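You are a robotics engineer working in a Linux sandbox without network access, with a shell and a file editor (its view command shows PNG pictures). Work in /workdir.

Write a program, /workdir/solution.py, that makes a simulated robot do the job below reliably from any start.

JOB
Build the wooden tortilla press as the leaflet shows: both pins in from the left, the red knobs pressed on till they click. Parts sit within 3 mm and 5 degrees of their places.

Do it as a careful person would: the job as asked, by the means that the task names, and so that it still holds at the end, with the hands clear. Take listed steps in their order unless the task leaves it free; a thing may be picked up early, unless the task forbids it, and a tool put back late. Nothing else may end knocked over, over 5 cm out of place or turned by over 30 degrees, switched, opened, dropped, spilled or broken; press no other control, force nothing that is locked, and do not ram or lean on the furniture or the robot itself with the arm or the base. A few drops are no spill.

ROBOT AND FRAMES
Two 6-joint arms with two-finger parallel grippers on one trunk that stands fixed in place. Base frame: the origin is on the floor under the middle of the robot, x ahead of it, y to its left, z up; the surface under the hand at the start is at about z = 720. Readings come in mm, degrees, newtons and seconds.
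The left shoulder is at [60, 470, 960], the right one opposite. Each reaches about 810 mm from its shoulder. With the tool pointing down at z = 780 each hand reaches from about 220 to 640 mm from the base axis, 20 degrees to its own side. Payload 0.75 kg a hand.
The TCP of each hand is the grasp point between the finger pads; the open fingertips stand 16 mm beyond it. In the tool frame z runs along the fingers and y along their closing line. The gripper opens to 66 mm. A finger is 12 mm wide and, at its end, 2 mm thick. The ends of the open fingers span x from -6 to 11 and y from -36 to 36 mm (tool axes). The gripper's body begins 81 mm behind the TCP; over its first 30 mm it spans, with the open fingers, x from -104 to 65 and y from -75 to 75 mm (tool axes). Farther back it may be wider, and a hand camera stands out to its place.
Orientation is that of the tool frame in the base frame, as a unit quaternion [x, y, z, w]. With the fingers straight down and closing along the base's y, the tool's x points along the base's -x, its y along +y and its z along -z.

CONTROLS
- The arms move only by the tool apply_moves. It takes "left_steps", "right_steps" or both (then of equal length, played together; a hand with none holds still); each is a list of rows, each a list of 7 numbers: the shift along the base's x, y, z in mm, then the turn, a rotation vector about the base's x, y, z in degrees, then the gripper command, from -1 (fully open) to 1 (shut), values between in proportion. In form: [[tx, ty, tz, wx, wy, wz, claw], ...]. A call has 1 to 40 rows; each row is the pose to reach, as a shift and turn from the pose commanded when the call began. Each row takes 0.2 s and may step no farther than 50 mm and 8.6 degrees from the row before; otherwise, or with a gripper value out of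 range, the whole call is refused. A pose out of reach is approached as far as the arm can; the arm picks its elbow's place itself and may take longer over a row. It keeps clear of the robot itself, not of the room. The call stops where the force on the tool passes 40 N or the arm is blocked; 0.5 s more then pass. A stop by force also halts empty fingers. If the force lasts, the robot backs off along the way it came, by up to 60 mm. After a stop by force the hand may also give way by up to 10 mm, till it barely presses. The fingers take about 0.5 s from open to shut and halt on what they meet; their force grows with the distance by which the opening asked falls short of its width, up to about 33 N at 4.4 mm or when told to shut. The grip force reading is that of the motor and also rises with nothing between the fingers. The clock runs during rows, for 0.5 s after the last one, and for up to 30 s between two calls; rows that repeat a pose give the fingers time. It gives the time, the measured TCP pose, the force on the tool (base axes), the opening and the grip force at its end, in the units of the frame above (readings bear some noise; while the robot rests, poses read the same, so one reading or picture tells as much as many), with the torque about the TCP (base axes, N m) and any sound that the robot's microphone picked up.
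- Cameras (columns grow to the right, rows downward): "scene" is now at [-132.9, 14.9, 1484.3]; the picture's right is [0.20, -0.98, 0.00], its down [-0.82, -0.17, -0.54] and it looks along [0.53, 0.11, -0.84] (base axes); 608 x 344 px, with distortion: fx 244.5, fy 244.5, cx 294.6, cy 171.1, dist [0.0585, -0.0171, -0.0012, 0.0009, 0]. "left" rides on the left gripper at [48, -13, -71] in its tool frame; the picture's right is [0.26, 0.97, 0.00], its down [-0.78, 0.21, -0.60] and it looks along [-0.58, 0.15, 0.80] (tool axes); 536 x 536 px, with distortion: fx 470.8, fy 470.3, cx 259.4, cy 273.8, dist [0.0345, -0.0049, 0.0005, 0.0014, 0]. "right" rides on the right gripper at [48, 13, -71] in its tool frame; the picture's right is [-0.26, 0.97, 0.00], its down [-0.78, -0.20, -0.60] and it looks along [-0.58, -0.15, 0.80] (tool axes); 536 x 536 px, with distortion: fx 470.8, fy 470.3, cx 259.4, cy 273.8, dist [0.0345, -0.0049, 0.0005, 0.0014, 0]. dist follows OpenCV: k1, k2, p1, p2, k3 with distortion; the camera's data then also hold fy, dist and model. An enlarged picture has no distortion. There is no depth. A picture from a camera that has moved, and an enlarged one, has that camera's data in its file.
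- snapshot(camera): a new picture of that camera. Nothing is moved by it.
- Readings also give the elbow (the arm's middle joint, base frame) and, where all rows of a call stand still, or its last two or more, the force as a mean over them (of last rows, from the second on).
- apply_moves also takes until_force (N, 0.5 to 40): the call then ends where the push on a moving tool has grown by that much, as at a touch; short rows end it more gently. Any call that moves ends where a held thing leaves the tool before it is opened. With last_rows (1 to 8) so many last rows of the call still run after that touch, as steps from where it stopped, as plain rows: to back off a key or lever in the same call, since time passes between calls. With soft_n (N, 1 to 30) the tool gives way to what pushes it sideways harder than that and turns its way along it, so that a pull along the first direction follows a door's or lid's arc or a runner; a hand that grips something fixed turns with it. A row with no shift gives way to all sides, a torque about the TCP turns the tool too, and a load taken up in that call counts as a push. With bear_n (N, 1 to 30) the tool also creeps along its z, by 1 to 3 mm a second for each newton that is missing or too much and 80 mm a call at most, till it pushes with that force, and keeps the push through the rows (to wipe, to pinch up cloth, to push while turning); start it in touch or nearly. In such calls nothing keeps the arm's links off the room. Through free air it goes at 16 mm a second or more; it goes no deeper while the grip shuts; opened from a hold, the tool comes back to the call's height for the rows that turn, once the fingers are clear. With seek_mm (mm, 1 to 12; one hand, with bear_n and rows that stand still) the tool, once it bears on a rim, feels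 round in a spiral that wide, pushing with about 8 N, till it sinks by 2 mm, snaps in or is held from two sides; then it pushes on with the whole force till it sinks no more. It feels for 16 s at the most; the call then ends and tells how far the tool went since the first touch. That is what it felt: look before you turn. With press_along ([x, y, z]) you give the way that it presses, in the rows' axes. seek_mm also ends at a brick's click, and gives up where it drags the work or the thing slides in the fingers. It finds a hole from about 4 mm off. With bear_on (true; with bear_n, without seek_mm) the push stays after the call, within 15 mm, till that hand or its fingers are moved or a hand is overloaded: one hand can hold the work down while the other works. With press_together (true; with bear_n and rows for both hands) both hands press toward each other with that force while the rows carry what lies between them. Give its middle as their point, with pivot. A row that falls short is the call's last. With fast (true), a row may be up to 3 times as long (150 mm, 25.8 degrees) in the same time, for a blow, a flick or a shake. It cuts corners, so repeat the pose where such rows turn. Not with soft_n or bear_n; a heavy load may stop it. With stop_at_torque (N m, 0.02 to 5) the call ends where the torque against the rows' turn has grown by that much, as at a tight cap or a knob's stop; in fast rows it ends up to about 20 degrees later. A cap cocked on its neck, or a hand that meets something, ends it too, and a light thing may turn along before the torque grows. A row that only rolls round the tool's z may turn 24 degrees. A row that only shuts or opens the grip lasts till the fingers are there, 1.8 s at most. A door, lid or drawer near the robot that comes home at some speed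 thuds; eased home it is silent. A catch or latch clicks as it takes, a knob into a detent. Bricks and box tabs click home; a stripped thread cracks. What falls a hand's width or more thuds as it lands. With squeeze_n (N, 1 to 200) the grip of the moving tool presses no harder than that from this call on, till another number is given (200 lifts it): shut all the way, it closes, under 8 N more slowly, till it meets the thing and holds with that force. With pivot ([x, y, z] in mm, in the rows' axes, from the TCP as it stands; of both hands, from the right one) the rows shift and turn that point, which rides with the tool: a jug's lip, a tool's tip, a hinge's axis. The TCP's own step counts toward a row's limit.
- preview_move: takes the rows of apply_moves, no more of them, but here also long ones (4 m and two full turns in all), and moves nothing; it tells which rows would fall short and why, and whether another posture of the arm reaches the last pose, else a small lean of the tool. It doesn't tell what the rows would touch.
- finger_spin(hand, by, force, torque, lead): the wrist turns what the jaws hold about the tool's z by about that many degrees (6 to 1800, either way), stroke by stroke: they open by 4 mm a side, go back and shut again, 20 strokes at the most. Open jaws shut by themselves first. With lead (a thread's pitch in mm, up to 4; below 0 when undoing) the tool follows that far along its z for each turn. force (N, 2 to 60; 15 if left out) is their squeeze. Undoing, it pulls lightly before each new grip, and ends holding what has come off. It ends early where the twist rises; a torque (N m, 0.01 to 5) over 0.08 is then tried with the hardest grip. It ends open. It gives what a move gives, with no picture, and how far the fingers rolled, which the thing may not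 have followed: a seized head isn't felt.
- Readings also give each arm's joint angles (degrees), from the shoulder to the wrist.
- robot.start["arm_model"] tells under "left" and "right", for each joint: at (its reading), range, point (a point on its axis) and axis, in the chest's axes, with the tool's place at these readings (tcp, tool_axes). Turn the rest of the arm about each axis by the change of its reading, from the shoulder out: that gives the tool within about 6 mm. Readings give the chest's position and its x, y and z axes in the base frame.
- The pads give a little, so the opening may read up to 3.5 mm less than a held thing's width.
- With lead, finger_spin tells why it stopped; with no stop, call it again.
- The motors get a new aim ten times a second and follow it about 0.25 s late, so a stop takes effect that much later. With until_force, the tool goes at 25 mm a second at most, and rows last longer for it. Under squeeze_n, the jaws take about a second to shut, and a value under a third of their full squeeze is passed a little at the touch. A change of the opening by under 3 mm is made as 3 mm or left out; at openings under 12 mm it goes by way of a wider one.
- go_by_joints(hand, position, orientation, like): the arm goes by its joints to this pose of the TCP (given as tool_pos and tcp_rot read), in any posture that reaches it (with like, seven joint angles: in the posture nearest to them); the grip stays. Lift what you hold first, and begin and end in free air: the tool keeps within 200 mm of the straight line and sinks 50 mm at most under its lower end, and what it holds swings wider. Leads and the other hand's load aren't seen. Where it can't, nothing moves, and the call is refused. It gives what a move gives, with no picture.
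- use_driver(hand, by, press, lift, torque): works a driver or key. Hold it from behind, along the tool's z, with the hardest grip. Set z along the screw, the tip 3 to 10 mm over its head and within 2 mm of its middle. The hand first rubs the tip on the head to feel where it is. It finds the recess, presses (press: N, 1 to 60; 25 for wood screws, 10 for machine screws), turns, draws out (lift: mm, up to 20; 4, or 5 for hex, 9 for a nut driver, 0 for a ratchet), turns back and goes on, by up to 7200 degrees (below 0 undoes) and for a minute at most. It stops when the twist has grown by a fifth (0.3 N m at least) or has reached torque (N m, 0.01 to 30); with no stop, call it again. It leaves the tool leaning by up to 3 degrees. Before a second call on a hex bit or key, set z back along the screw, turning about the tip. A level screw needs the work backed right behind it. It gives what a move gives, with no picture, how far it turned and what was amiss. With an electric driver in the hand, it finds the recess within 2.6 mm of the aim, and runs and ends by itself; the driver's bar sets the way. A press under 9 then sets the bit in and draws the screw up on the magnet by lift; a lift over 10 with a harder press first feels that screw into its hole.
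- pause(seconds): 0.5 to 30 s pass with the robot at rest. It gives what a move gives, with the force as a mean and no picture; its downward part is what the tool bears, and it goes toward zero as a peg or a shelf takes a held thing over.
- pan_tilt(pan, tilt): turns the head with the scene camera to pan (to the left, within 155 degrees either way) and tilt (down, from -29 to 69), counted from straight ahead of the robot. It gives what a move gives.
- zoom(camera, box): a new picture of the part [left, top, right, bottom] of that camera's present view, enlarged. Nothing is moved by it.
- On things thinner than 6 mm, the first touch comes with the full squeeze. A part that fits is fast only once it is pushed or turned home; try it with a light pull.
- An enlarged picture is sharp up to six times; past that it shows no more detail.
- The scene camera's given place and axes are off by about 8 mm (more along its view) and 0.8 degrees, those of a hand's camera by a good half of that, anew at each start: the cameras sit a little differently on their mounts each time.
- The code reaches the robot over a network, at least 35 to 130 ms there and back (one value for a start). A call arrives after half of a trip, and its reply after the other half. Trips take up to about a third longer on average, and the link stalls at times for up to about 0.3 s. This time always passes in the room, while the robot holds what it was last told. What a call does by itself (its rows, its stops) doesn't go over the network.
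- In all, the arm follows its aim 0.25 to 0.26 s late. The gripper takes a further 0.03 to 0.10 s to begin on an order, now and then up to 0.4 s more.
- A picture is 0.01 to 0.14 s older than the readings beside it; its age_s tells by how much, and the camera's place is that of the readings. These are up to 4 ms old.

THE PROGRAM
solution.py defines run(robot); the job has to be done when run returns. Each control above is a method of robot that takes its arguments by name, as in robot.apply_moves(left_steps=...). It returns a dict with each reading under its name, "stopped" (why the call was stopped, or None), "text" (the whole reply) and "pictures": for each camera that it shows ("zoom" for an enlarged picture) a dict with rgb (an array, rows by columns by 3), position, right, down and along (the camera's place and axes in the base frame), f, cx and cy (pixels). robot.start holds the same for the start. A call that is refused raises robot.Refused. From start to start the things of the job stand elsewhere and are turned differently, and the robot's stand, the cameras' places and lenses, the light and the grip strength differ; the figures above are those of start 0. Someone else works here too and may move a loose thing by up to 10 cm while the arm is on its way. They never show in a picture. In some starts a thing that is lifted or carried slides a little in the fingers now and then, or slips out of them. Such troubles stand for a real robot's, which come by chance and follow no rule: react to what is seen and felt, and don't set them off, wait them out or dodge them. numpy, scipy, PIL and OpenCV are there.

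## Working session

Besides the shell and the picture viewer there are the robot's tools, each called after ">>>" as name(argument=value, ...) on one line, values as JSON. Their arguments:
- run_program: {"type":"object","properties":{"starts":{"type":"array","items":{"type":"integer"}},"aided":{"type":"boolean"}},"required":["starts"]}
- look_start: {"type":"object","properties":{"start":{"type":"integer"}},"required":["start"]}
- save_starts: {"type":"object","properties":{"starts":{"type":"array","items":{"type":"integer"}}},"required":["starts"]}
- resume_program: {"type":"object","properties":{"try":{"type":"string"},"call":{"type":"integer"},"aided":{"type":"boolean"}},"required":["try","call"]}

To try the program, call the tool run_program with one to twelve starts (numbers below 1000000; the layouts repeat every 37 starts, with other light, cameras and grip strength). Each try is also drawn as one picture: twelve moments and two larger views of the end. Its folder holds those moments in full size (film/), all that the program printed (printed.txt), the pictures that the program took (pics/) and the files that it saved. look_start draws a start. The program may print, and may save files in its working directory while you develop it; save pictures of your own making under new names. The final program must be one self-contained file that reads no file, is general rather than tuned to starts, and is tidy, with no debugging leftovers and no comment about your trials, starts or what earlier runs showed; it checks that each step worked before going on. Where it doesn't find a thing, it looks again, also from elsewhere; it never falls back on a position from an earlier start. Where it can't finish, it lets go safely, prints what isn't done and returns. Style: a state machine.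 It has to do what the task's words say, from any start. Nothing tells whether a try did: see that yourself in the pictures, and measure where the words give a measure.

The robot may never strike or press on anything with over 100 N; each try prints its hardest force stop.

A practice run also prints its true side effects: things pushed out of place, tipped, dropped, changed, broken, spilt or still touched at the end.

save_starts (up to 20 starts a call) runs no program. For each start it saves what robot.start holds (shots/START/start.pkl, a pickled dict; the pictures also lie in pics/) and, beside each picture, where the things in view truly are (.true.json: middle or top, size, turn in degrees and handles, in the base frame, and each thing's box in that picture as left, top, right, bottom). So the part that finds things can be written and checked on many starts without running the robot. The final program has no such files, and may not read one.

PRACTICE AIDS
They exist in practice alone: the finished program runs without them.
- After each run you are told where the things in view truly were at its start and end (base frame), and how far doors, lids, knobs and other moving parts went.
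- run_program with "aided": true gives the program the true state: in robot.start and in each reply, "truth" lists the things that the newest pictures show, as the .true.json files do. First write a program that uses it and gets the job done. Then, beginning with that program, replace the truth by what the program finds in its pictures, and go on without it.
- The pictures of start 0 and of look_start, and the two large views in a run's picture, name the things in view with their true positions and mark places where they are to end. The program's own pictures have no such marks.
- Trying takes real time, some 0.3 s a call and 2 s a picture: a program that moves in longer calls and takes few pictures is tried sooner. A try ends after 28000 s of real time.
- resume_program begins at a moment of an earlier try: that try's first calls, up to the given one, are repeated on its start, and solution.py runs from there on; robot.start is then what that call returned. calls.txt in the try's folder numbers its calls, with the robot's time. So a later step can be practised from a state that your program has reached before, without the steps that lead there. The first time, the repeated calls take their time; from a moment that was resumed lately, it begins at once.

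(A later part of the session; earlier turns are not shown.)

```bash
cd /workdir; cat src/f_bench.py src/g_grasps.py src/z_dev.py
```

```text
# ------------------------------------------------------------------------------------------------ the things on the table

def turns_about(axis, count):
    return [pose(turn=axis * 360 * k / count) for k in range(count)]


# The rotations that leave a part looking the same, and the directions in a part that can point up when it rests.
SYMMETRIES = {"block": turns_about(Z, 2), "post": turns_about(Z, 2), "lid": [pose()], "lever": turns_about(X, 2), "base": [pose()],
              "bar": [A @ B for A in turns_about(Z, 2) for B in turns_about(X, 2)], "pin": turns_about(Y, 24), "knob": turns_about(Y, 24)}
UPWARD = {"block": [Z, X, Y, -Z], "post": [Z, X, Y, -Z], "lid": [Z], "lever": [Z, Y], "bar": [Z, Y], "base": [Z],
          "pin": [unit(Z + Y / 14), -Y], "knob": [Z, Y, -Y]}


def resting_poses(kind, up, step):
    """A part at rest on z = 0 with its middle over the origin, in all headings that look different."""
    shape, axis = SHAPES[kind], np.cross(up, Z)
    T = pose(turn=(unit(axis) if axis.any() else X) * np.arccos(up[2]) / DEGREE)
    T[:3, 3] = -np.r_[carry(T, shape.middle)[:2], carry(T, shape.skin)[:, 2].min()]
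    period = 360 / sum(np.allclose(carry(S, up), up) for S in SYMMETRIES[kind])
    return [pose(turn=heading * Z) @ T for heading in np.linspace(0, period, int(np.ceil(period / step)), endpoint=False)]


def mismatch(kind, A, B):
    """The distance between the middles of a part at two poses, and the least angle between them."""
    middle = SHAPES[kind].middle
    angles = [np.arccos(np.clip((np.trace((inv(A) @ B @ S)[:3, :3]) - 1) / 2, -1, 1)) for S in SYMMETRIES[kind]]
    if kind in ("pin", "knob"):
        angles = [np.arccos(np.clip(A[:3, 1] @ B[:3, 1], -1, 1))]
    return length(carry(A, middle) - carry(B, middle)), min(angles) / DEGREE


def resting_base(along):
    """The pose of the base, in the board's axes, when its middle is drawn out to `along`.

    It rides on the near brackets with its far edge on the board, and then tips till its near edge is on the table.
    """
    if along > -1.2:
        return pose((along, 0, BASE_THICKNESS))
    tilts = -(BRACKET_HEIGHT + BOARD_THICKNESS) / max(-11 - along, 134), BRACKET_HEIGHT / max(241 + along, 129)
    tilt = np.interp(along, (-145, -112), tilts)
    return pose((along, 0, BRACKET_HEIGHT - (along + 126) * tilt), tilt / DEGREE * Y) @ pose(BASE_THICKNESS * Z)


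class Bench:
    """The board, the base and the loose parts, and the search for them."""

    def __init__(self, rig):
        self.belief = belief = rig.belief
        self.rig, self.room = rig, rig.room
        self.board = belief.add(Body("board", rig.room, pose((560, 0, TABLE_Z + BOARD_THICKNESS))), spread((45, 45, 3), (0.2, 0.2, 2)))
        self.base = belief.add(Body("base", self.board, pose(BASE_THICKNESS * Z)), spread((0.8, 0.8, 0.1), (0.05, 0.05, 0.4)))
        self.scenery = [belief.add(Body(kind, self.board)) for kind in ("leaflet", "shirt")]
        self.parts = [belief.add(Body(kind, self.board), spread(1, 1)) for kind, places in STOCK.items() for _ in places or [None]]
        for part in self.parts:
            part.known = False

    @property
    def things(self):
        return [body for body in (self.board, self.base, *self.parts) if body.known]

    @property
    def base_ends(self):
        """The middles of the base's near and far lower edge, in the board's axes."""
        return carry(self.base.local, [(-120, 0, -BASE_THICKNESS), (120, 0, -BASE_THICKNESS)])

    @property
    def along(self):
        return self.base_ends[:, 0].mean()

    def floors(self, spots):
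        """The points over these spots on which a thing could rest."""
        origins, depth = np.c_[spots, np.full(len(spots), TABLE_Z + 200)], np.full(len(spots), 205.0)
        for body in self.things:
            if body.root is self.room:
                back = inv(body.pose)
                depth = np.minimum(depth, SHAPES[body.kind].cast(carry(back, origins), -back[:3, 2]))
        return origins - np.outer(depth, Z)

    def guesses(self, kind, search, centre, radius):
        """Poses in which a part could rest near a point, the most likely first."""
        step, found = 1.6 * search.coarse, []
        spots = self.floors(grid(centre[:2] - radius, centre[:2] + radius, step))
        inner = list(PATCHES[kind].values())[0].mean(axis=0)
        for up in UPWARD[kind]:
            poses = resting_poses(kind, up, step / SHAPES[kind].size / DEGREE)
            for T in poses:
                if T is poses[0] or length(inner - SHAPES[kind].middle) > 12:
                    shifts = spots[search.tinted(kind, spots + carry(T, inner))]
                if len(shifts):
                    merit = search.rate(kind, T, shifts)[0]
                    found += [(merit[i], shifted(T, shifts[i])) for i in np.argsort(-merit)[:4]]
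        return [T for merit, T in sorted(found, key=lambda guess: -guess[0]) if merit > 0.05]

    def overlaps(self, body, T):
        shape = SHAPES[body.kind]
        core = carry(T, (shape.skin + shape.middle) / 2)
        return any(SHAPES[other.kind].gap(carry(inv(other.pose), core)) < 0 for other in self.things if other not in (self.board, body))

    def choose(self, body, views, guesses, parent, least):
        """Tries guesses (pose, deviations, their frame) and keeps the best one whose merit for each view is at least `least`."""
        belief, judge = self.belief, Search(self.belief, views, [body], 1.2)
        saved, best = belief.save(), (0.0, None)
        for T, deviations, frame in guesses:
            belief.put(body, parent, T, deviations, frame)
            counts = np.array(list(belief.fit(views, [body]).values())).reshape(-1, 2)
            merit, seen = (value[0] for value in judge.rate(body.kind, body.pose, np.zeros((1, 3))))
            merit += (counts[:, 0] @ counts[:, 1] / max(counts[:, 0].sum(), 1) - 0.6) * seen
            if merit > max(best[0], least * seen) and seen > 0.3 and not self.overlaps(body, body.pose):
                best = (merit, belief.save())
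            belief.restore(saved)
        belief.restore(best[1] or saved)
        for view in views:
            view.pose = view.camera.pose
        return best[1] is not None

    def find_in_stock(self, part, views):
        places = [self.board.pose @ pose(place) for place in STOCK[part.kind]]
        guesses = [(T, spread((0.8, 0.8, 0.3), (0.6, 0.6, 1.5)), T) for T in places if not self.overlaps(part, T)]
        return bool(guesses) and self.choose(part, views, guesses, self.board, 0.45)

    def find(self, part, views, centre, radius):
        """Searches the views for a part that is not known at present, and tells whether it was found."""
        shape = SHAPES[part.kind]
        coarse, tilt, guesses = max(3.0, shape.size / 14), 4 if part.kind == "bar" else 1.5, []
        for T in self.guesses(part.kind, Search(self.belief, views, (), coarse), centre, radius):
            new = all(distance > 3 * coarse or angle > 25 for distance, angle in (mismatch(part.kind, T, other) for other, _, _ in guesses))
            if new and not self.overlaps(part, T):
                guesses.append((T, spread((coarse, coarse, 0.6 * tilt), (tilt, tilt, 6)), pose(carry(T, shape.middle))))
            if len(guesses) == 7:
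                break
        return self.choose(part, views, guesses, self.board, 0.4)

    def find_base(self, views):
        """Searches the views for the base along the whole track on which it is drawn out."""
        search = Search(self.belief, views, [body for body in self.things if body.rides_on(self.base)], 5.0)
        asides, guesses = grid((0, -24, 0), (0, 24, 0), 6), []
        for along, yaw in itertools.product(range(-240, 1, 6), range(-9, 10, 3)):
            T = self.board.pose @ resting_base(along) @ pose(turn=yaw * Z)
            merit = search.rate("base", T, asides)[0]
            guesses.append((merit.max(), shifted(T, asides[merit.argmax()])))
        saved = self.belief.save()
        for _, T in sorted(guesses, key=lambda guess: -guess[0])[:4]:
            self.belief.put(self.base, self.board, T, spread((4, 4, 2), (1, 2.5, 2)))
            if self.rig.look(views, self.things).get(self.base, 0) > 0.45:
                return True
            self.belief.restore(saved)
        return False

    def find_in_hand(self, arm, views):
        """Searches the views for a part that has slid or swung in the fingers."""
        part, pads = arm.held, arm.pose @ pose(8 * Z)
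        guesses = [(pads @ pose(slide * Z, swing * Y) @ inv(pads) @ part.pose, spread((4, 0.5, 4), (1, 7, 1)), pads)
                   for slide in (0, 10) for swing in (0, 16, -16, 34, -34)]
        return self.choose(part, views, guesses, arm.tool, 0.3)


# ------------------------------------------------------------------------------------------------ planning grasps

# Where a part can be pinched: the closing axis, the width, the point between the pads, and how poor a hold that is.
GRIPS = {"block": [(X, 32, (0, 0, 28), 0), (Y, 22, (0, 0, 28), 0.5), (Z, 58, (0, 0, 15), 3)],
         "post": [(X, 32, (0, 0, 52), 0), (Y, 30, (0, 0, 48), 0.3)],
         "lid": [(Y, 40, (-11, 0, 29), 0)],
         "bar": [(Y, 32, (0, 0, 0), 0), (Y, 32, (22, 0, 0), 1.5), (Z, 14, (0, 0, 0), 1)],
         "lever": [(Y, 24, (0, 0, 0), 0), (Z, 24, (0, 0, 0), 1)],
         "pin": [(X, 22, (0, 8, 0), 0), (X, 10, (0, -25, 0), 2)],
         "knob": [(X, 22, (0, -10, 0), 0), (Y, 19, (0, -9.5, 0), 2)]}
# A loose part may be met a little askew, so that the jaws turn it as they shut: the tool's turn, and its cost.
SKEWS = [(0 * Z, 0), *((sign * turn, cost) for turn, cost in ((15 * Z, 2.5), (30 * Z, 6), (10 * X, 4)) for sign in (1, -1))]
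LIFTS = [40 * Z, 18 * Z]


class Grasp:
    """The tool's pose in a part's axes, the width between the pads, and how poor a hold it is."""

    def __init__(self, T, width, cost=0.0, family=None):
        self.pose, self.width, self.cost, self.family = T, width, cost, family


@functools.cache
def grasps(kind):
    found = []
    for (across, width, point, cost), sign, angle in itertools.product(GRIPS[kind], (1, -1), range(0, 360, 15)):
        T, along = pose(point), carry(pose(turn=angle * across), np.roll(across, 1))
        T[:3, :3] = np.c_[np.cross(sign * across, along), sign * across, along]
        family = len(found)
        found += [Grasp(T @ pose(depth * Z - FINGERTIP), width, cost + (11 - depth) / 5, family) for depth in (11, 8, 5.5, 3.5, 1.5)]
    return found


def standoff(kind, T):
    """How far the tool, at the pose T in a part's axes, has to draw back for the fingers to be well clear of the part."""
    points = carry(inv(T), SHAPES[kind].skin)
    return max(35.0, FINGERTIP[2] + 12 - points[np.abs(points[:, 0] - FINGERTIP[0]) < 20, 2].min(initial=0))


class Stance(NamedTuple):
    """An arm at a part: the part's pose, the tool's pose, and how wide the jaws can open there."""
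    cost: float
    arm: Arm
    grasp: Grasp
    part: np.ndarray
    tool: np.ndarray
    opening: float


class Planner:
    """Finds grasps that suit a part both where it lies and where it has to go."""

    def __init__(self, rig, bench, part):
        self.bench, self.kind = bench, part.kind
        self.clutter = rig.clutter([part, *(arm.tool for arm in rig.arms)])
        self.itself = Cluster([(part.kind, np.eye(4))])

    @staticmethod
    def effort(arm, T, offsets):
        lean = np.arccos(np.clip(-T[2, 2], -1, 1)) / DEGREE
        if lean > 72 or (strain := arm.strain(T)) == np.inf:
            return np.inf
        return (strain + arm.strain(shifted(T, offsets[0]))) / 2 + (lean / 50) ** 2

    def stance(self, arm, grasp, T, offsets, skews=SKEWS[:1], least=1.8):
        """The best way to have the part at the pose T, or at one that looks the same, and to carry it by the offsets."""
        options, best = [], None
        for S, (turn, penalty) in itertools.product(SYMMETRIES[self.kind], skews):
            askew = grasp.pose @ pose(10 * Z, turn) @ pose(-10 * Z)
            options.append((penalty + self.effort(arm, T @ S @ askew, offsets), T @ S, askew))
        for cost, part, askew in sorted(options, key=lambda option: option[0])[:8]:
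            tool, back = part @ askew, standoff(self.kind, askew)
            if cost >= (best.cost if best else np.inf) or arm.strain(tool @ pose(-back * Z)) == np.inf:
                continue
            for play in (14, 8) if np.allclose(askew, grasp.pose) else (30, 20):
                opening = min(grasp.width + play, WIDE_OPEN)
                opened, shut = empty_hand(arm.name, opening), empty_hand(arm.name, grasp.width)
                checks = [(self.clutter, opened, tool), (self.itself, opened, askew),
                          *((self.clutter, opened, tool @ pose(-share * back * Z)) for share in (0.4, 1)),
                          *((self.clutter, shut, shifted(tool, offset)) for offset in offsets)]
                room = 30.0
                for cluster, hand, where in checks:
                    room = min(room, cluster.clearance(hand, where)) if room >= least else room
                total = cost + 0.6 * max(6 - room, 0)
                if room >= least and total < (best.cost if best else np.inf):
                    best = Stance(total, arm, grasp, part, tool, opening)
        return best

    def stances(self, arms, T, offsets, skews=SKEWS[:1]):
        found = (self.stance(arm, grasp, T, offsets, skews) for arm in arms for grasp in grasps(self.kind))
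        return {(stance.arm, stance.grasp): stance for stance in found if stance}

    @staticmethod
    def blindness(stance, nose, way):
        """How badly the hand's camera sees the part's nose go in."""
        camera = stance.tool @ stance.arm.camera.local
        sight = unit(carry(stance.part, nose) - camera[:3, 3])
        return 2 * max(abs(sight @ way) - 0.6, 0) + 1.5 * (sight @ camera[:3, 2] < 0.87)

    def direct(self, picks, places, nose, way):
        """The cost and the stance at the pick of the best grasp that serves at both ends."""
        options = [(pick.cost + pick.grasp.cost + places[key].cost + self.blindness(places[key], nose, way), pick)
                   for key, pick in picks.items() if key in places]
        return min(options, key=lambda option: option[0], default=(np.inf, None))

    def rests(self):
        """Poses on free spots of the table in which the part could wait for another grasp."""
        for x, y in ((350, 190), (350, -190), (340, 330), (340, -330)):
            for up in UPWARD[self.kind]:
                for T in resting_poses(self.kind, up, 30):
                    T = shifted(T, (x, y + self.bench.board.at[1], self.bench.board.at[2] - BOARD_THICKNESS))
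                    if self.clutter.clearance(self.itself, shifted(T, 12 * Z)) > 10:
                        yield T

    def staged(self, picks, places):
        """The best way by a rest on the table: its cost, the stance at the pick and the stance at the rest."""
        def shortlist(stances):
            ranked = sorted(stances, key=lambda stance: -stance.cost - stance.grasp.cost)
            return sorted({(stance.arm, stance.grasp.family): stance for stance in ranked}.values(),
                          key=lambda stance: stance.cost + stance.grasp.cost)[:12]

        def legs(stances, T):
            variants = [T @ S for S in SYMMETRIES[self.kind][::max(1, len(SYMMETRIES[self.kind]) // 8)]]
            return sorted(((stance.cost + stance.grasp.cost + min(self.effort(stance.arm, V @ stance.grasp.pose, LIFTS) for V in variants), stance)
                           for stance in stances), key=lambda leg: leg[0])

        def checked(options, T):
            for cost, stance in options[:6]:
                if cost < np.inf and (rest := self.stance(stance.arm, stance.grasp, T, LIFTS)):
                    return stance.cost + stance.grasp.cost + rest.cost, stance, rest
            return np.inf, None, None

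        picks, places, best = shortlist(picks), shortlist(places), (np.inf, None, None)
        options = [(T, first, legs(places, T)) for T in self.rests() if picks and (first := legs(picks, T))[0][0] < np.inf]
        for T, first, second in sorted(options, key=lambda option: option[1][0][0] + option[2][0][0] if places else option[1][0][0]):
            if first[0][0] + (second[0][0] if places else 0) >= best[0]:
                break
            cost, pick, rest = checked(first, T)
            cost += (checked(second, T)[0] if places else 0) + (carry(T, SHAPES[self.kind].middle)[2] - TABLE_Z) / 20
            best = min(best, (cost, pick, rest), key=lambda option: option[0])
        return best


def touching(rig, arm, body, point, way, ahead=0 * X):
    """A tool pose in which the shut fingers touch a body near a point, ready to push along `way` and to go on by `ahead`."""
    hand, target = empty_hand(arm.name, 0), Cluster([(body.kind, body.pose)])
    clutter, options, best = rig.clutter([arm.tool for arm in rig.arms], but=body), [], (np.inf, None)
    for heading, lean, roll in itertools.product(range(0, 360, 15), (10, 15, 22, 32, 45, 58), range(0, 360, 30)):
        rotation = pointing(heading, lean, roll)
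        T = shifted(rotation, point - carry(rotation, FINGERTIP))
        if (square := rotation[:3, 2] @ way) > -0.05 and (strain := arm.strain(T)) < np.inf:
            options.append(((strain + arm.strain(shifted(T, ahead))) / 2 + 4 * (1 - square), T))
    for cost, T in sorted(options, key=lambda option: option[0]):
        if cost >= best[0]:
            break
        back = 0.0
        while back < 12 and (gap := target.clearance(hand, shifted(T, -back * way))) < -0.2:
            back -= gap
        T = shifted(T, -back * way)
        room = clutter.clearance(hand, T)
        if back < 12 and room > 0.5 and clutter.clearance(hand, shifted(T, -8 * way)) > 0:
            best = min(best, (cost + back / 4 + 0.6 * max(6 - room, 0), T), key=lambda option: option[0])
    if best[1] is None:
        raise Trouble(f"the {arm.name} fingers cannot get at the {body.kind}")
    return best[1]

# ---- development harness (not part of the final program)
import json as _json, pickle as _pickle, sys as _sys, types as _types, time as _time, os as _os
np.set_printoptions(precision=1, suppress=True, linewidth=170)
_DEV = dict(n=0, looks=0, log=None, t=0.0, job=None, truth=None, cpu=_time.process_time())

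def _say(*a):
    if _DEV.get('out') is None: _DEV['out'] = open('dev.txt', 'w')
    print('%4d %5.0f' % (_DEV['n'], _DEV['t']), *a, file=_DEV['out'], flush=True)

def _register():
    m = _types.ModuleType('sol'); m.__dict__.update(globals()); _sys.modules['sol'] = m
    for k, v in list(globals().items()):
        if isinstance(v, type) and v.__module__ in (globals().get('__name__'), 'builtins') and k[0].isupper(): v.__module__ = 'sol'

Rig.__getstate__ = lambda s: {k: v for k, v in s.__dict__.items() if k != 'robot'}
View.__getstate__ = lambda s: {k: v for k, v in s.__dict__.items() if k not in ('maps', 'tone', 'rgb')} | {'png': cv2.imencode('.png', s.rgb)[1]}
def _setview(s, d):
    s.__dict__.update(d); s.rgb = cv2.imdecode(d['png'], 1); s.maps = {}
    s.tone = cv2.GaussianBlur(np.sqrt(s.rgb.astype(np.float32) / 255 + 0.02), (0, 0), 0.7)
View.__setstate__ = _setview
def _dump(name, what):
    _os.makedirs('st', exist_ok=True)
    with open('st/%s.pkl' % name, 'wb') as f: _pickle.dump(what, f)

_call = Rig.call
def _logged_call(s, name, **k):
    before = {a.name: a.q.tolist() for a in s.arms}
    r = _call(s, name, **k)
    _DEV['n'] += 1; _DEV['t'] = r.get('t', _DEV['t'])
    if r.get('truth'): _DEV['truth'] = r['truth']
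    if _DEV['log'] is None: _DEV['log'] = open('log.jsonl', 'w')
    d = {a: b for a, b in r.items() if a not in ('pictures', 'text', 'arm_model', 'truth')}
    d.update(n=_DEV['n'], name=name, args=k if name != 'apply_moves' else {a: (len(b) if a.endswith('steps') else b) for a, b in k.items()}, before=before,
             arms={a.name: dict(q=a.q, cmd=getattr(a, 'command', None), sense=a.sense, lead=a.lead, aim=a.aim, true=a.pose, held=a.held.kind if a.held else None) for a in s.arms})
    _DEV['log'].write(_json.dumps(d, default=lambda x: x.tolist()) + '\n'); _DEV['log'].flush()
    if r['stopped']: _say('STOP', r['stopped'][:150])
    for line in r['text'].split('\n'):
        if any(w in line.lower() for w in ('sound', 'heard', 'click', 'thud')): _say('SOUND', line[:150])
    return r
Rig.call = _logged_call

def _overlay(b, v, bodies):
    im = v.rgb.copy()
    for body, ch in b.visible(v, bodies).items():
        for u in b.samples(v, body, ch)[1]:
            cv2.circle(im, (int(round(u[0] * 16)), int(round(u[1] * 16))), 11, (0, 255, 255) if body.kind in ('finger', 'knob', 'bar', 'block', 'post') else (0, 0, 255), -1, cv2.LINE_AA, 4)
    return im

def _montage(name, ims):
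    _os.makedirs('ov', exist_ok=True)
    h = max(i.shape[0] for i in ims)
    cv2.imwrite('ov/%s.jpg' % name, np.hstack([np.pad(i, ((0, h - i.shape[0]), (0, 0), (0, 0))) for i in ims])[:, :, ::-1], [cv2.IMWRITE_JPEG_QUALITY, 92])

_look = Rig.look
def _logged_look(s, views, bodies, *a, **k):
    _DEV['looks'] += 1; tag = '%04d_%03d' % (_DEV['n'], _DEV['looks'])
    _dump('look' + tag, (_DEV['job'], views, bodies, a, k, _DEV['truth']))
    before = {arm: arm.pose for arm in s.arms}; t = _time.process_time()
    r = _look(s, views, bodies, *a, **k)
    _say('look', tag, ' '.join('%s %.2f' % (b.kind, x) for b, x in r.items()), '|', ' '.join('%s %.1f/%.1f' % (arm.name[0], *apart(T, arm.pose)) for arm, T in before.items()), 'cpu %.1f' % (_time.process_time() - t))
    _montage(tag, [_overlay(s.belief, v, [b for b in bodies if b.known]) for v in views])
    return r
Rig.look = _logged_look
```

```bash
cd /workdir; sed -n 1,330p src/h_job.py
```

```text
# ------------------------------------------------------------------------------------------------ the leaflet

class Mating(NamedTuple):
    """How a kind of part goes to its seat, in the base's axes."""
    hand: str  # the arm that usually does it
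    way: np.ndarray  # the direction in which the part goes home
    nose: np.ndarray  # the point of the part that has to be right
    gates: list  # offsets from the seat, in free air, at which the part is lined up
    stages: list  # distances from the seat, in touch, at which the progress is checked


MATINGS = {"block": Mating("left", -Z, -TENON * Z, [36 * Z, 18 * Z], [8, 0]),
           "post": Mating("left", -Z, -TENON * Z, [36 * Z, 18 * Z], [8, 0]),
           "lid": Mating("right", -Z, LID_HOLE, [12 * X + 97 * Z, 50 * Z], [33, 19, 0]),
           "bar": Mating("left", -Z, 0 * Z, [32 * Z, 13 * Z], [3, 0]),
           "lever": Mating("right", -Z, LEVER_HOLE, [52 * Z, 33 * Z], [20, 0]),
           "pin": Mating("left", -Y, -PIN_LENGTH * Y, [125 * Y, 103 * Y], [82, 59, 19, 0]),
           "knob": Mating("right", Y, 0 * Y, [-35 * Y, -17 * Y], [7])}
# The point of a part that later parts have to meet.
MEETINGS = {"block": BLOCK_HOLE, "post": POST_HOLE, "lid": np.array([-25.0, 0, 38]), "pin": -PIN_LENGTH * Y}


class Step(NamedTuple):
    """A step of the leaflet: where the part's origin belongs in the base's axes, and the steps whose parts guide it."""
    name: str
    kind: str
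    place: tuple
    guides: tuple = ()


STEPS = [RIGHT_BLOCK := Step("right hinge block", "block", (100, -31.5, 0)),
         LEFT_BLOCK := Step("left hinge block", "block", (100, 31.5, 0)),
         RIGHT_POST := Step("right lever post", "post", (-100, -27.5, 0)),
         LEFT_POST := Step("left lever post", "post", (-100, 27.5, 0)),
         LID := Step("lid", "lid", (15.8, 0, 0), (RIGHT_BLOCK, LEFT_BLOCK)),
         HINGE_PIN := Step("hinge pin", "pin", (100, 42.5, 28.2), (LEFT_BLOCK,)),
         Step("hinge knob", "knob", (100, -43, 28.2), (HINGE_PIN,)),
         Step("pressure bar", "bar", (-9.3, 0, 44.8), (LID,)),
         Step("lever", "lever", (1, 0, 63.8), (RIGHT_POST, LEFT_POST)),
         LEVER_PIN := Step("lever pin", "pin", (-100, 42.5, 64.9), (LEFT_POST,)),
         Step("lever knob", "knob", (-100, -43, 64.9), (LEVER_PIN,))]


# ------------------------------------------------------------------------------------------------ the job

DRAWN_EDGE = 248.0  # the base's near edge comes this far toward the robot
ATTEMPTS = 8


class State(enum.Enum):
    SURVEY = enum.auto()
    DRAW_BASE = enum.auto()
    NEXT_STEP = enum.auto()
    PICK = enum.auto()
    SET_ASIDE = enum.auto()
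    MATE = enum.auto()
    PUSH_HOME = enum.auto()
    RETURN_BASE = enum.auto()
    LET_GO = enum.auto()
    REPORT = enum.auto()
    DONE = enum.auto()


class Job:
    """The state machine. Each state is a method that does its work, checks it, and names the next state."""

    def __init__(self, robot):
        self.rig = Rig(robot)
        self.bench, self.belief = Bench(self.rig), self.rig.belief
        self.base = self.bench.base
        self.state, self.step, self.arm = State.SURVEY, STEPS[0], self.rig.left
        self.placed, self.clicked, self.attempts = {}, set(), {}
        self.eyes, self.exits = [], {}

    def run(self):
        # For each state: its work, the state to go on with after trouble, and the one to go on with when it is given up.
        table = {State.SURVEY: (self.survey, State.SURVEY, State.REPORT),
                 State.DRAW_BASE: (self.draw_base, State.DRAW_BASE, State.RETURN_BASE),
                 State.NEXT_STEP: (self.next_step, State.NEXT_STEP, State.LET_GO),
                 State.PICK: (self.pick, State.NEXT_STEP, State.LET_GO),
                 State.SET_ASIDE: (self.set_aside, State.NEXT_STEP, State.LET_GO),
                 State.MATE: (self.mate, State.NEXT_STEP, State.LET_GO),
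                 State.PUSH_HOME: (self.push_home, State.NEXT_STEP, State.LET_GO),
                 State.LET_GO: (self.let_go, State.LET_GO, State.RETURN_BASE),
                 State.RETURN_BASE: (self.return_base, State.RETURN_BASE, State.REPORT),
                 State.REPORT: (self.report, State.REPORT, State.DONE)}
        while self.state is not State.DONE:
            work, retry, give_up = table[self.state]
            key = (self.state, self.step)
            self.attempts[key] = self.attempts.get(key, 0) + 1
            if self.attempts[key] > ATTEMPTS * (3 if self.state is State.NEXT_STEP else 1):
                self.state = give_up
                continue
            try:
                self.state = work()
            except (Trouble, self.rig.robot.Refused) as trouble:
                print(f"{self.state.name.lower()} ({self.step.name}): {trouble}")
                self.state = retry
            self.withdraw()

    # ---------------------------------------------------------------- looking

    def look(self, at, arms=None, width=260):
        """Looks at a spot with the head and with the hands. Gives the views and the share of each body's edges found."""
        arms = self.eyes if arms is None else arms
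        views = [self.rig.shoot(arm, at, width) for arm in (None, *arms)]
        return views, self.rig.look(views, self.bench.things + [finger for arm in arms for finger in arm.fingers])

    def look_at_base(self, at, moved):
        """Looks at a spot of the press, whose base may have been moved by some millimetres."""
        self.belief.loosen(self.base, moved * spread((1, 1, 0.15), (0.1, 0.2, 0.4)))
        views, shares = self.look(at, width=300)
        if shares.get(self.base, 1) < 0.3:
            if not self.bench.find_base(views):
                raise Trouble("the base is not to be seen")
            shares = self.rig.look(views, self.bench.things)
        return views, shares

    def watch(self, moved):
        """Looks at the part in the working hand and at what lies round it. Tells whether it is still held as it was."""
        arm, part = self.arm, self.arm.held
        self.check_hold(arm)
        before = part.local
        self.belief.loosen(part, (0.4 + moved) * spread((0.5, 0.1, 0.5), (0.15, 0.8, 0.15)), arm.pose)
        views, shares = self.look_at_base(carry(part.pose, MATINGS[part.kind].nose), moved)
        if shares.get(part, 0) < 0.3 and not self.bench.find_in_hand(arm, views):
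            raise Trouble(f"the {part.kind} is not to be seen in the hand")
        distance, angle = mismatch(part.kind, before, part.local)
        return distance < 6 and angle < 7

    def check_hold(self, arm):
        if arm.held and abs(arm.gap + 1.5 - arm.grasp.width) > 4.5:
            part, arm.held = arm.held, None
            self.belief.put(part, self.bench.board, part.pose, spread(1, 1))
            part.known = False
            raise Trouble(f"the {part.kind} has slipped from the fingers")

    def search(self, parts, centre, radius, sights):
        """Looks at a region from one side after another, till the parts are found."""
        arm = self.rig.left if centre[1] > self.bench.board.at[1] else self.rig.right
        self.rig.park(self.rig.other(arm))
        for forward_share, inward_share in sights:
            if (T := self.rig.vantage(arm, centre, (forward_share, -inward_share * arm.side, -1), 380)) is None:
                continue
            self.rig.travel(arm, T)
            views, _ = self.look(centre, [arm], 350)
            self.find(parts, views, centre, radius)
            if all(part.known for part in parts):
                return

    def find(self, parts, views, centre, radius):
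        for part in parts:
            part.known = part.known or self.bench.find_in_stock(part, views)
        for part in parts:
            part.known = part.known or self.bench.find(part, views, centre, radius)

    def follow_up(self, views, shares):
        """Searches for loose parts that are not where they were. Tells whether all is as it was."""
        same = True
        for part in self.bench.parts:
            if shares.get(part, 1) < 0.25 and part.root is self.rig.room and part not in self.placed.values():
                before, part.known = part.pose, False
                if not self.bench.choose(part, views, [(before, spread(3, 3), pose(part.middle))], part.parent, 0.3):
                    self.bench.find(part, views, part.middle, 125)
                same = same and part.known and mismatch(part.kind, before, part.pose) < (4, 5)
        return same

    def locate(self):
        """The parts that could serve the present step; if none is known, they are searched for."""
        parts = [part for part in self.bench.parts if part.kind == self.step.kind and part not in self.placed.values()]
        mating, seat, board = MATINGS[self.step.kind], self.seat(self.step), self.bench.board.pose
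        lost = [part for part in parts if not part.known]
        if lost and length(lost[0].middle - carry(seat, SHAPES[self.step.kind].middle)) < length(mating.gates[0]) + 30:
            views, _ = self.look_at_base(seat[:3, 3], 1)
            guesses = [(seat @ pose(-depth * mating.way), spread(3, 3), seat) for depth in range(0, int(length(mating.gates[-1])), 8)]
            self.bench.choose(lost[0], views, guesses, self.base, 0.35)
        regions = [*(part.middle * (1, 1, 0) + board[2, 3] * Z for part in lost),
                   *carry(board, [(20, 330, 10), (0, -220, 10), (-200, 170, 0), (-200, -170, 0), (-60, 0, 20), (-190, 400, 0), (-190, -400, 0)])]
        for k, centre in enumerate(regions):
            if any(part.known for part in parts) and (k >= len(lost) or all(part.known for part in parts)):
                break
            self.search(parts, centre, 170, [(0.45, 0.35), (0.1, 0.7)])
        near = [part for part in parts if part.known and mismatch(part.kind, part.pose, seat)[0] < 30]
        return near or [part for part in parts if part.known]

    # ---------------------------------------------------------------- seats

    def seat(self, step):
        """The pose that a step's part should have, given where the parts that guide it truly are."""
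        offset, way = np.zeros(3), MATINGS[step.kind].way
        for guide in step.guides:
            offset += (carry(self.placed[guide].local, MEETINGS[guide.kind]) - MEETINGS[guide.kind] - guide.place) / len(step.guides)
        return self.base.pose @ pose(step.place + offset - (offset @ way) * way)

    def misfit(self, step, part):
        """How far a part's nose is short of its seat and beside it, and by how much the part is turned."""
        mating, seat = MATINGS[step.kind], self.seat(step)
        miss = mating.nose - carry(inv(seat) @ part.pose, mating.nose)
        return miss @ mating.way, length(np.cross(miss, mating.way)), mismatch(part.kind, part.pose, seat)[1]

    def sits(self, step, tolerance):
        short, aside, angle = self.misfit(step, self.placed[step])
        return abs(short) < max(tolerance, 2.0) and aside < tolerance and angle < 4.5 and (step.kind != "knob" or step in self.clicked)

    def gates(self):
        return [self.base.pose[:3, :3] @ gate for gate in MATINGS[self.step.kind].gates]

    def way(self, kind):
        return self.base.pose[:3, :3] @ MATINGS[kind].way

    # ---------------------------------------------------------------- getting clear

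    def withdraw(self, *arms):
        """Takes hands out of tight places by the ways noted for them, opening those that hold nothing."""
        for arm in arms or list(self.exits):
            opening, poses = self.exits.pop(arm, (None, []))
            try:
                self.check_hold(arm)
            except Trouble as trouble:
                print(trouble)
            try:
                if opening and not arm.held and arm.opening < opening - 1:
                    self.rig.grip(arm, opening)
                if poses:
                    self.rig.follow(arm, *poses, step=8)
            except (Trouble, self.rig.robot.Refused) as trouble:
                print(f"drawing back: {trouble}")

    def release(self, stance, parent):
        """Lets go of the held part, draws back, and looks where the part has come to rest."""
        arm, part = stance.arm, stance.arm.held
        back = standoff(part.kind, inv(part.local))
        self.belief.put(part, parent, part.pose, spread(1.0, 1.5), pose(part.middle))
        arm.held, self.exits[arm] = None, (stance.opening, [arm.pose @ pose(-back * Z)])
        self.withdraw(arm)
        views, shares = self.look_at_base(part.middle, 0.5)
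        if shares.get(part, 0) < 0.3 and not self.bench.choose(part, views, [(part.pose, spread(4, 5), pose(part.middle))], parent, 0.3):
            part.known = False
            raise Trouble(f"the {part.kind} is not where it was let go")

    def set_fingers(self, contacts, way, ahead=0 * X):
        """Sets shut fingers on bodies; `contacts` gives each arm's body and a point in that body's axes."""
        relative = {}
        for arm, (body, point) in contacts.items():
            T = touching(self.rig, arm, body, carry(body.pose, point), way, ahead)
            relative[arm], arm.opening = inv(body.pose) @ T, 0
            self.rig.travel(arm, shifted(T, 45 * Z - 12 * way))
            self.eyes = [*dict.fromkeys([*self.eyes, arm])]
        self.look_at_base(np.mean([carry(body.pose, point) for body, point in contacts.values()], axis=0), 0.3)
        for arm, (body, _) in contacts.items():
            T = body.pose @ relative[arm]
            self.exits[arm] = (None, [shifted(T, -8 * way), shifted(T, 45 * Z - 12 * way)])
            self.rig.follow(arm, shifted(T, -8 * way), step=8)
            self.rig.settle(arm, shifted(T, -6 * way), way=way)
        self.look_at_base(np.mean([carry(body.pose, point) for body, point in contacts.values()], axis=0), 0.3)
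        self.rig.press({arm: (body.pose @ relative[arm], FINGERTIP, way) for arm, (body, _) in contacts.items()}, 0, 1)

    def shove(self, moves, way, most):
        """Pushes on with the fingers that are set, each by its shift. Gives the shifts that were made."""
        before = {arm: carry(arm.pose, FINGERTIP) for arm in moves}
        self.rig.press({arm: (shifted(arm.pose, by), FINGERTIP, way) for arm, by in moves.items()}, most / 3, most, 0.5)
        for arm in moves:
            self.exits[arm] = (None, [shifted(arm.pose, -8 * way), shifted(arm.pose, 45 * Z - 12 * way)])
        return {arm: carry(arm.pose, FINGERTIP) - before[arm] for arm in moves}

    # ---------------------------------------------------------------- the states

    def survey(self):
        """Finds the board and the parts, and how the cameras sit on the hands."""
        rig, bench = self.rig, self.bench
        attempt = self.attempts[self.state, self.step] - 1
        for arm in rig.arms:
            rig.anchor(arm)
        rig.move({arm: arm.swing(arm.q, inverse(arm.side, PARK[arm.name])) for arm in rig.arms})
        rig.turn_head((0, 10, -10)[attempt % 3], 52 - 3 * (attempt // 3))
        if self.look(bench.board.at, [], 650)[1].get(bench.board, 0) < 0.4:
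            raise Trouble("the board is not to be seen")
        views = [rig.shoot(None, carry(bench.board.pose, (0, -230, 10)), 330)]
        for arm in rig.arms:
            T = rig.vantage(arm, carry(bench.board.pose, (-20, 160 * arm.side, 10)), (0.5, -0.4 * arm.side, -1), 360)
            rig.travel(arm, T if T is not None else PARK[arm.name])
        for arm in rig.arms:
            views.append(rig.shoot(arm))
            if not rig.fit_camera_mount(arm, views[-1]):
                print(f"the {arm.name} camera does not show its fingers well")
        rig.look(views, bench.things + rig.left.fingers + rig.right.fingers)
        for side, centre in ((-1, (0, -230, 10)), (1, (20, 340, 20))):
            parts = [part for part in bench.parts if SIDES[MATINGS[part.kind].hand] == side]
            for part in parts:
                part.known = part.known or (side < 0 and bench.find_in_stock(part, views))
            if not all(part.known for part in parts):
                self.search(parts, carry(bench.board.pose, centre), 185, [(0.45, 0.35), (0.7, 0.1), (0.15, 0.7)])
        return State.DRAW_BASE

    def draw_base(self):
        """Pinches the wall between a near mortise and the base's edge, lifts it over the brackets and draws it near."""
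        rig, bench, board = self.rig, self.bench, self.bench.board
        goal = DRAWN_EDGE + 120 - board.at[0]
        if bench.along < goal + 15:
            return State.NEXT_STEP
        options = []
        for arm, lean in itertools.product(rig.arms, (0, 4, 8)):
            wall, rotation = np.array([-113.75, 27.5 * arm.side, -8.5]), pointing(-90 * arm.side, lean)
            grasp = shifted(rotation, wall - carry(rotation, FINGERTIP))
            options.append((arm.strain(self.base.pose @ grasp) + lean / 4, arm, wall, grasp))
        _, arm, wall, grasp = min(options, key=lambda option: option[0])
        rig.park(rig.other(arm))
        self.eyes, arm.opening = [arm], 21.5
        rig.travel(arm, self.base.pose @ shifted(grasp, 45 * Z))
        for height in (45, 16):
            rig.settle(arm, self.base.pose @ shifted(grasp, height * Z), tolerance=1.5)
            self.look_at_base(carry(self.base.pose, wall), 0)
        rig.settle(arm, self.base.pose @ shifted(grasp, 13 * Z), tolerance=0.7, way=Z)
        self.exits[arm] = (21.5, [shifted(arm.pose, 25 * Z)])
        if rig.press({arm: (self.base.pose @ grasp, FINGERTIP, -Z)}, 0, 2) > 3:
            raise Trouble("the finger does not go into the mortise")
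        rig.grip(arm, 0)
        if not 8 < arm.gap < 16:
            raise Trouble("the fingers have missed the base")
        start, poses = bench.along, []
        for along in np.linspace(min(start, -2), goal, 12):
            lift = np.interp(along, (goal, -112, 0), (0, 3, 11))
            rotation = pose(turn=np.interp(along, (goal, -112), (7, 4)) * Y) @ grasp
            poses.append(shifted(rotation, carry(board.pose @ resting_base(along), wall) + lift * Z - carry(rotation, FINGERTIP)))
        try:
            rig.follow(arm, poses[0], step=5)
            rig.settle(arm, poses[0], tolerance=3)
            rig.move({arm: arm.line(*poses[1:], step=7)}, {arm: (FINGERTIP, -3 * X)})
```

```bash
cd /workdir; sed -n 331,610p src/h_job.py
```

```text
            rig.move({arm: arm.correction(poses[-1], FINGERTIP, 3)}, {arm: (FINGERTIP, -3 * Z)})
        finally:
            self.exits[arm] = (21.5, [shifted(arm.pose, 14 * Z), shifted(arm.pose, (10, 0, 50))])
            tip = carry(inv(board.pose) @ arm.pose, FINGERTIP)
            T = shifted(board.pose @ resting_base(tip[0] + 116), (tip[1] - wall[1]) * Y)
            self.belief.put(self.base, board, T, spread((3, 3, 1), (0.5, 1, 2)))
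        self.withdraw()
        self.look_at_base(self.base.at, 0)
        return State.DRAW_BASE

    def next_step(self):
        """Goes through the leaflet to the first step that is not done. The latest part must suit the one to come."""
        self.eyes = []
        for step in STEPS:
            self.step = step
            if step not in self.placed:
                self.arm = next((arm for arm in self.rig.arms if arm.held and arm.held.kind == step.kind), None)
                return State.MATE if self.arm else State.PICK
            latest = step is list(self.placed)[-1]
            tolerance = 1.0 + 0.3 * self.attempts.get((State.MATE, step), 0) if latest and step.kind in ("lid", "lever") else 2.8
            if not self.sits(step, min(tolerance, 2.8)):
                if step.kind in ("pin", "knob") and self.misfit(step, self.placed[step])[1] < 4:
                    return State.PUSH_HOME
                if latest:
                    del self.placed[step]
                    return State.NEXT_STEP
        return State.RETURN_BASE

    def plan(self, parts):
        """The part to take and the stance in which to take it: straight to its seat if that is easy, else by a rest."""
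        mating, options = MATINGS[self.step.kind], []
        usual = [arm for arm in self.rig.arms if arm.name == mating.hand and not arm.held]
        for arms in (usual, [arm for arm in self.rig.arms if not arm.held]):
            for part in parts:
                planner = Planner(self.rig, self.bench, part)
                stocked = any(length(part.at - carry(self.bench.board.pose, place)) < 5 for place in STOCK[part.kind])
                fixed = part.parent is self.base or (stocked and part.kind in ("block", "post", "pin", "knob"))
                picks = planner.stances(arms, part.pose, LIFTS, SKEWS[:1] if fixed else SKEWS)
                places = planner.stances(arms, self.seat(self.step), self.gates())
                options.append((*planner.direct(picks, places, mating.nose, self.way(part.kind)), part))
                if arms is not usual:
                    cost, pick, _ = planner.staged(picks.values(), places.values())
                    options.append((cost + 3, pick, part))
            cost, stance, part = min(options, key=lambda option: option[0])
            if cost < 12:
                break
        if cost == np.inf:
            raise Trouble(f"no grasp suits the {self.step.kind}")
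        return part, stance

    def pick(self):
        """Takes the step's part and lifts it."""
        rig, parts = self.rig, self.locate()
        if not parts:
            raise Trouble(f"no {self.step.kind} is to be found")
        part, stance = self.plan(parts)
        planned, arm = part.pose, stance.arm
        relative = inv(planned) @ stance.tool
        back = pose(-standoff(part.kind, relative) * Z)
        rig.park(rig.other(arm))
        self.arm, self.eyes, arm.opening = arm, [arm], stance.opening
        rig.travel(arm, stance.tool @ back)
        self.belief.loosen(part, spread((0.7, 0.7, 0.1), (0.1, 0.1, 1)), pose(part.middle))
        views, shares = self.look(part.middle, width=300)
        if not self.follow_up(views, shares) or mismatch(part.kind, planned, part.pose)[0] > 8:
            return State.PICK
        T = part.pose @ relative
        self.exits[arm] = (stance.opening, [T @ back])
        rig.settle(arm, T @ back, tolerance=1.5, way=T[:3, 2])
        rig.follow(arm, T @ pose(-3 * Z), step=7)
        rig.settle(arm, T)
        rig.grip(arm, 0)
        if abs(arm.gap + 1.5 - stance.grasp.width) > 4.5:
            raise Trouble(f"the fingers have missed the {part.kind}")
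        self.belief.put(part, arm.tool, arm.pose @ inv(stance.grasp.pose), spread((1.8, 0.3, 1.8), (0.7, 2.5, 0.7)), arm.pose @ pose(8 * Z))
        arm.held, arm.grasp = part, stance.grasp
        arm.unsettle(1)
        self.exits[arm] = (stance.opening, [shifted(arm.pose, lift) for lift in LIFTS[::-1]])
        self.withdraw()
        return State.MATE if arm.held else State.NEXT_STEP

    def held_grasp(self):
        return Grasp(inv(self.arm.held.local), self.arm.grasp.width)

    def set_aside(self):
        """Sets the held part down on the table, in a pose from which a better grasp can be had."""
        rig, arm, part = self.rig, self.arm, self.arm.held
        planner = Planner(rig, self.bench, part)
        places = planner.stances(rig.arms, self.seat(self.step), self.gates()) if part.kind == self.step.kind else {}
        hold = [Stance(0.0, arm, self.held_grasp(), part.pose, arm.pose, 0.0)]
        rest = planner.staged(hold, places.values())[2] or planner.staged(hold, [])[2]
        if rest is None:
            raise Trouble(f"there is no place to set the {part.kind} down")
        rig.park(rig.other(arm))
        self.eyes, spot = [arm], inv(self.bench.board.pose) @ rest.part
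        rig.travel(arm, shifted(rest.tool, LIFTS[0]))
        for height in (LIFTS[0], 10 * Z):
            rig.settle(arm, shifted(self.bench.board.pose @ spot, height) @ inv(part.local), tolerance=1.5)
            self.watch(0)
        self.exits[arm] = (rest.opening, [shifted(arm.pose, 30 * Z)])
        rig.press({arm: (shifted(self.bench.board.pose @ spot, -3 * Z) @ inv(part.local), FINGERTIP, -Z)}, 0, 2)
        self.release(rest, self.bench.board)
        return State.NEXT_STEP

    def mate(self):
        """Carries the held part to its seat, lines it up, presses it in by stages and lets go."""
        rig, step, arm, part = self.rig, self.step, self.arm, self.arm.held
        mating, self.eyes = MATINGS[step.kind], [arm]
        rig.park(rig.other(arm))
        self.watch(0)
        stance = Planner(rig, self.bench, part).stance(arm, self.held_grasp(), self.seat(step), self.gates(), least=0.2)
        if stance is None:
            return State.SET_ASIDE
        variant = inv(self.seat(step)) @ stance.part

        def goal(offset):
            T = self.seat(step) @ pose(offset) @ variant @ inv(part.local)
            return T, carry(part.local, mating.nose), self.way(step.kind)

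        if step.kind == "knob":
            self.back_pin(step.guides[0])
        rig.travel(arm, goal(mating.gates[0])[0])
        for gate in mating.gates:
            for _ in range(4):
                T, nose, way = goal(gate)
                rig.settle(arm, T, nose, 2.5 if gate is mating.gates[0] else 1.0, way)
                self.exits[arm] = (stance.opening, [goal(mating.gates[0])[0]])
                if not self.watch(0):
                    return State.MATE
                if apart(T, goal(gate)[0])[0] < (8 if gate is mating.gates[0] else 2.0):
                    break
        T, nose, way = goal(mating.gates[-1])
        rig.settle(arm, T, nose, 0.6, way)
        for depth in mating.stages:
            self.exits[arm] = (stance.opening, [goal(gate)[0] for gate in mating.gates[::-1]])
            self.insert(goal, depth)
        if step.kind == "knob":
            self.snap_knob(lambda: goal(0 * Z))
        self.release(stance, self.base)
        self.placed[step] = part
        return State.NEXT_STEP

    def insert(self, goal, depth):
        """Presses the held part on to a stage. Where it sticks, it is eased back, lined up again and rubbed round."""
        rig, arm, mating = self.rig, self.arm, MATINGS[self.step.kind]
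        for radius in (0, 0, 2.5, 4):
            if radius:
                _, nose, way = goal(0 * Z)
                rig.move({arm: arm.circling(nose, way, radius)}, {arm: (nose, 4 * way)})
            rig.press({arm: goal(-depth * mating.way)}, 1, 4)
            if not self.watch(1):
                raise Trouble(f"the {self.step.kind} has shifted in the fingers")
            short = self.misfit(self.step, arm.held)[0]
            if short < depth + (2.5 if depth else 1.5):
                return
            T, nose, way = goal(-(short + 1.5) * mating.way)
            rig.move({arm: arm.correction(T, nose, 0.6)}, {arm: (nose, 0 * Z)})
        raise Trouble(f"the {self.step.kind} does not go in")

    def back_pin(self, step):
        """Sets the left fingers on a pin's head and pushes the pin home; they stay there."""
        pin, way, arm = self.placed[step], self.way("pin"), self.rig.left
        self.set_fingers({arm: (pin, PIN_HEAD * Y)}, way)
        for _ in range(8):
            short = self.misfit(step, pin)[0]
            if short < 1.2:
                return
            made = self.shove({arm: min(short, 15) * way}, way, 5)[arm] @ way
            self.belief.put(pin, self.base, shifted(pin.pose, made * way), spread((0.4, 1 + abs(made) / 3, 0.4), 0.7))
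            self.look_at_base(pin.at, 1.5)
        raise Trouble("the pin does not go home")

    def snap_knob(self, goal):
        """Presses knob and pin together, harder and harder, till the knob clicks."""
        rig, left, right = self.rig, self.rig.left, self.rig.right
        rig.heard, backing, way = "", left.q, self.way("knob")
        for force in (4, 9, 14, 19, 24, 29, 34):
            T, nose, _ = goal()
            done = rig.move({right: right.correction(T, nose, 3) + [], left: [backing]}, {right: (nose, force * way), left: (FINGERTIP, -force * way)})
            if "click" in rig.heard or not done:
                break
        rig.move({right: [right.q], left: [left.q]}, {right: (), left: ()})
        if "click" in rig.heard:
            self.clicked.add(self.step)
        self.withdraw(left)

    def push_home(self):
        """Pushes a pin, or a knob on its pin, the rest of the way with shut fingers."""
        step, part, right = self.step, self.placed[self.step], self.rig.right
        self.rig.park(right)
        self.back_pin(step if step.kind == "pin" else step.guides[0])
        if step.kind == "knob":
            self.set_fingers({right: (part, -KNOB_LENGTH * Y)}, self.way("knob"))
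            T = shifted(right.pose, self.misfit(step, part)[0] * self.way("knob"))
            self.snap_knob(lambda: (T, FINGERTIP, None))
            self.belief.loosen(part, spread((0.3, 3, 0.3), 1))
        self.withdraw()
        self.look_at_base(part.at, 1)
        return State.NEXT_STEP

    def let_go(self):
        """The job cannot be finished: what the hands hold is set down."""
        self.arm = next((arm for arm in self.rig.arms if arm.held), None)
        if self.arm is None:
            return State.RETURN_BASE
        self.set_aside()
        return State.LET_GO

    def return_base(self):
        """Slides the base home with two fingertips on its near face, and nudges it sideways where the brackets catch it."""
        rig, bench = self.rig, self.bench
        self.eyes = []
        for arm in rig.arms:
            rig.park(arm)
        self.look_at_base(self.base.at, 0.5)
        near, far = bench.base_ends
        if bench.along > -2.5 and near[2] < 2.5:
            return State.REPORT
        if bench.along > -4 and abs(near[1]) > 0.6:
            return self.nudge_base(0)
        if -37 < bench.along < -26 and abs(far[1]) > 0.8:
            return self.nudge_base(1)
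        points = {arm: np.array([-120, 77 * arm.side, -12]) for arm in rig.arms}
        self.set_fingers({arm: (self.base, point) for arm, point in points.items()}, X, -bench.along * X)
        self.eyes = []
        for stop in (-185, -150, -100, -72, -50, -34, -17, 1.5):
            if stop < bench.along + 6:
                continue
            near, far = bench.base_ends
            near, far = (end[1] - np.clip(end[1], *np.array([-0.2, 0.2]) * (stop - bench.along)) for end in (near, far))
            target = bench.board.pose @ pose((stop, (near + far) / 2, 0), (far - near) / 240 / DEGREE * Z) @ pose(-stop * X) @ resting_base(min(stop, -2))
            target = shifted(target, max(stop + 2, 0) * X)
            moves = {arm: carry(target, point) - carry(self.base.pose, point) for arm, point in points.items()}
            lacking = np.mean([moves[arm] - made for arm, made in self.shove(moves, X, 8).items()], axis=0)
            self.belief.put(self.base, bench.board, shifted(target, -lacking[0] * X), spread((2, 2, 2), (0.5, 1.5, 1)))
            self.look_at_base(self.base.at, 0)
            if bench.along < stop - 5 or (stop == -34 and abs(bench.base_ends[1, 1]) > 0.8):
                break
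        self.belief.loosen(self.base, spread((1, 1, 2), (0.5, 1, 0.5)))
        return State.RETURN_BASE

    def nudge_base(self, end):
        """Pushes the base's near (0) or far (1) end sideways on to the middle line."""
        side = np.sign(self.bench.base_ends[end, 1])
        arm, way = self.rig.left if side > 0 else self.rig.right, -side * Y
        self.set_fingers({arm: (self.base, ((-60, 55)[end], 85 * side, -13))}, way)
        for _ in range(5):
            error = self.bench.base_ends[end, 1] * side
            if error < 0.45:
                break
            self.shove({arm: 0.75 * error * way}, way, 10)
            self.belief.loosen(self.base, spread((0.3, 0.5 + error / 2, 1.5), (0.5, 0.7, 0.2 + error / 8)))
            self.look_at_base(self.base.at, 0)
        return State.RETURN_BASE

    def report(self):
        """Takes the hands clear, has a last look, and says what is not done."""
        for arm in self.rig.arms:
            self.rig.park(arm)
        for part in self.placed.values():
            self.belief.loosen(part, spread(0.4, 0.4))
        self.eyes = []
        self.look_at_base(self.base.at, 0.5)
        undone = [step.name for step in STEPS if step not in self.placed or not self.sits(step, 3.0)]
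        if self.bench.along < -3 or self.bench.base_ends[0, 2] > 3:
            undone.append("base back in its brackets")
        print("Not done: " + ", ".join(undone) if undone else "The tortilla press is built.")
        return State.DONE


def run(robot):
    Job(robot).run()
```

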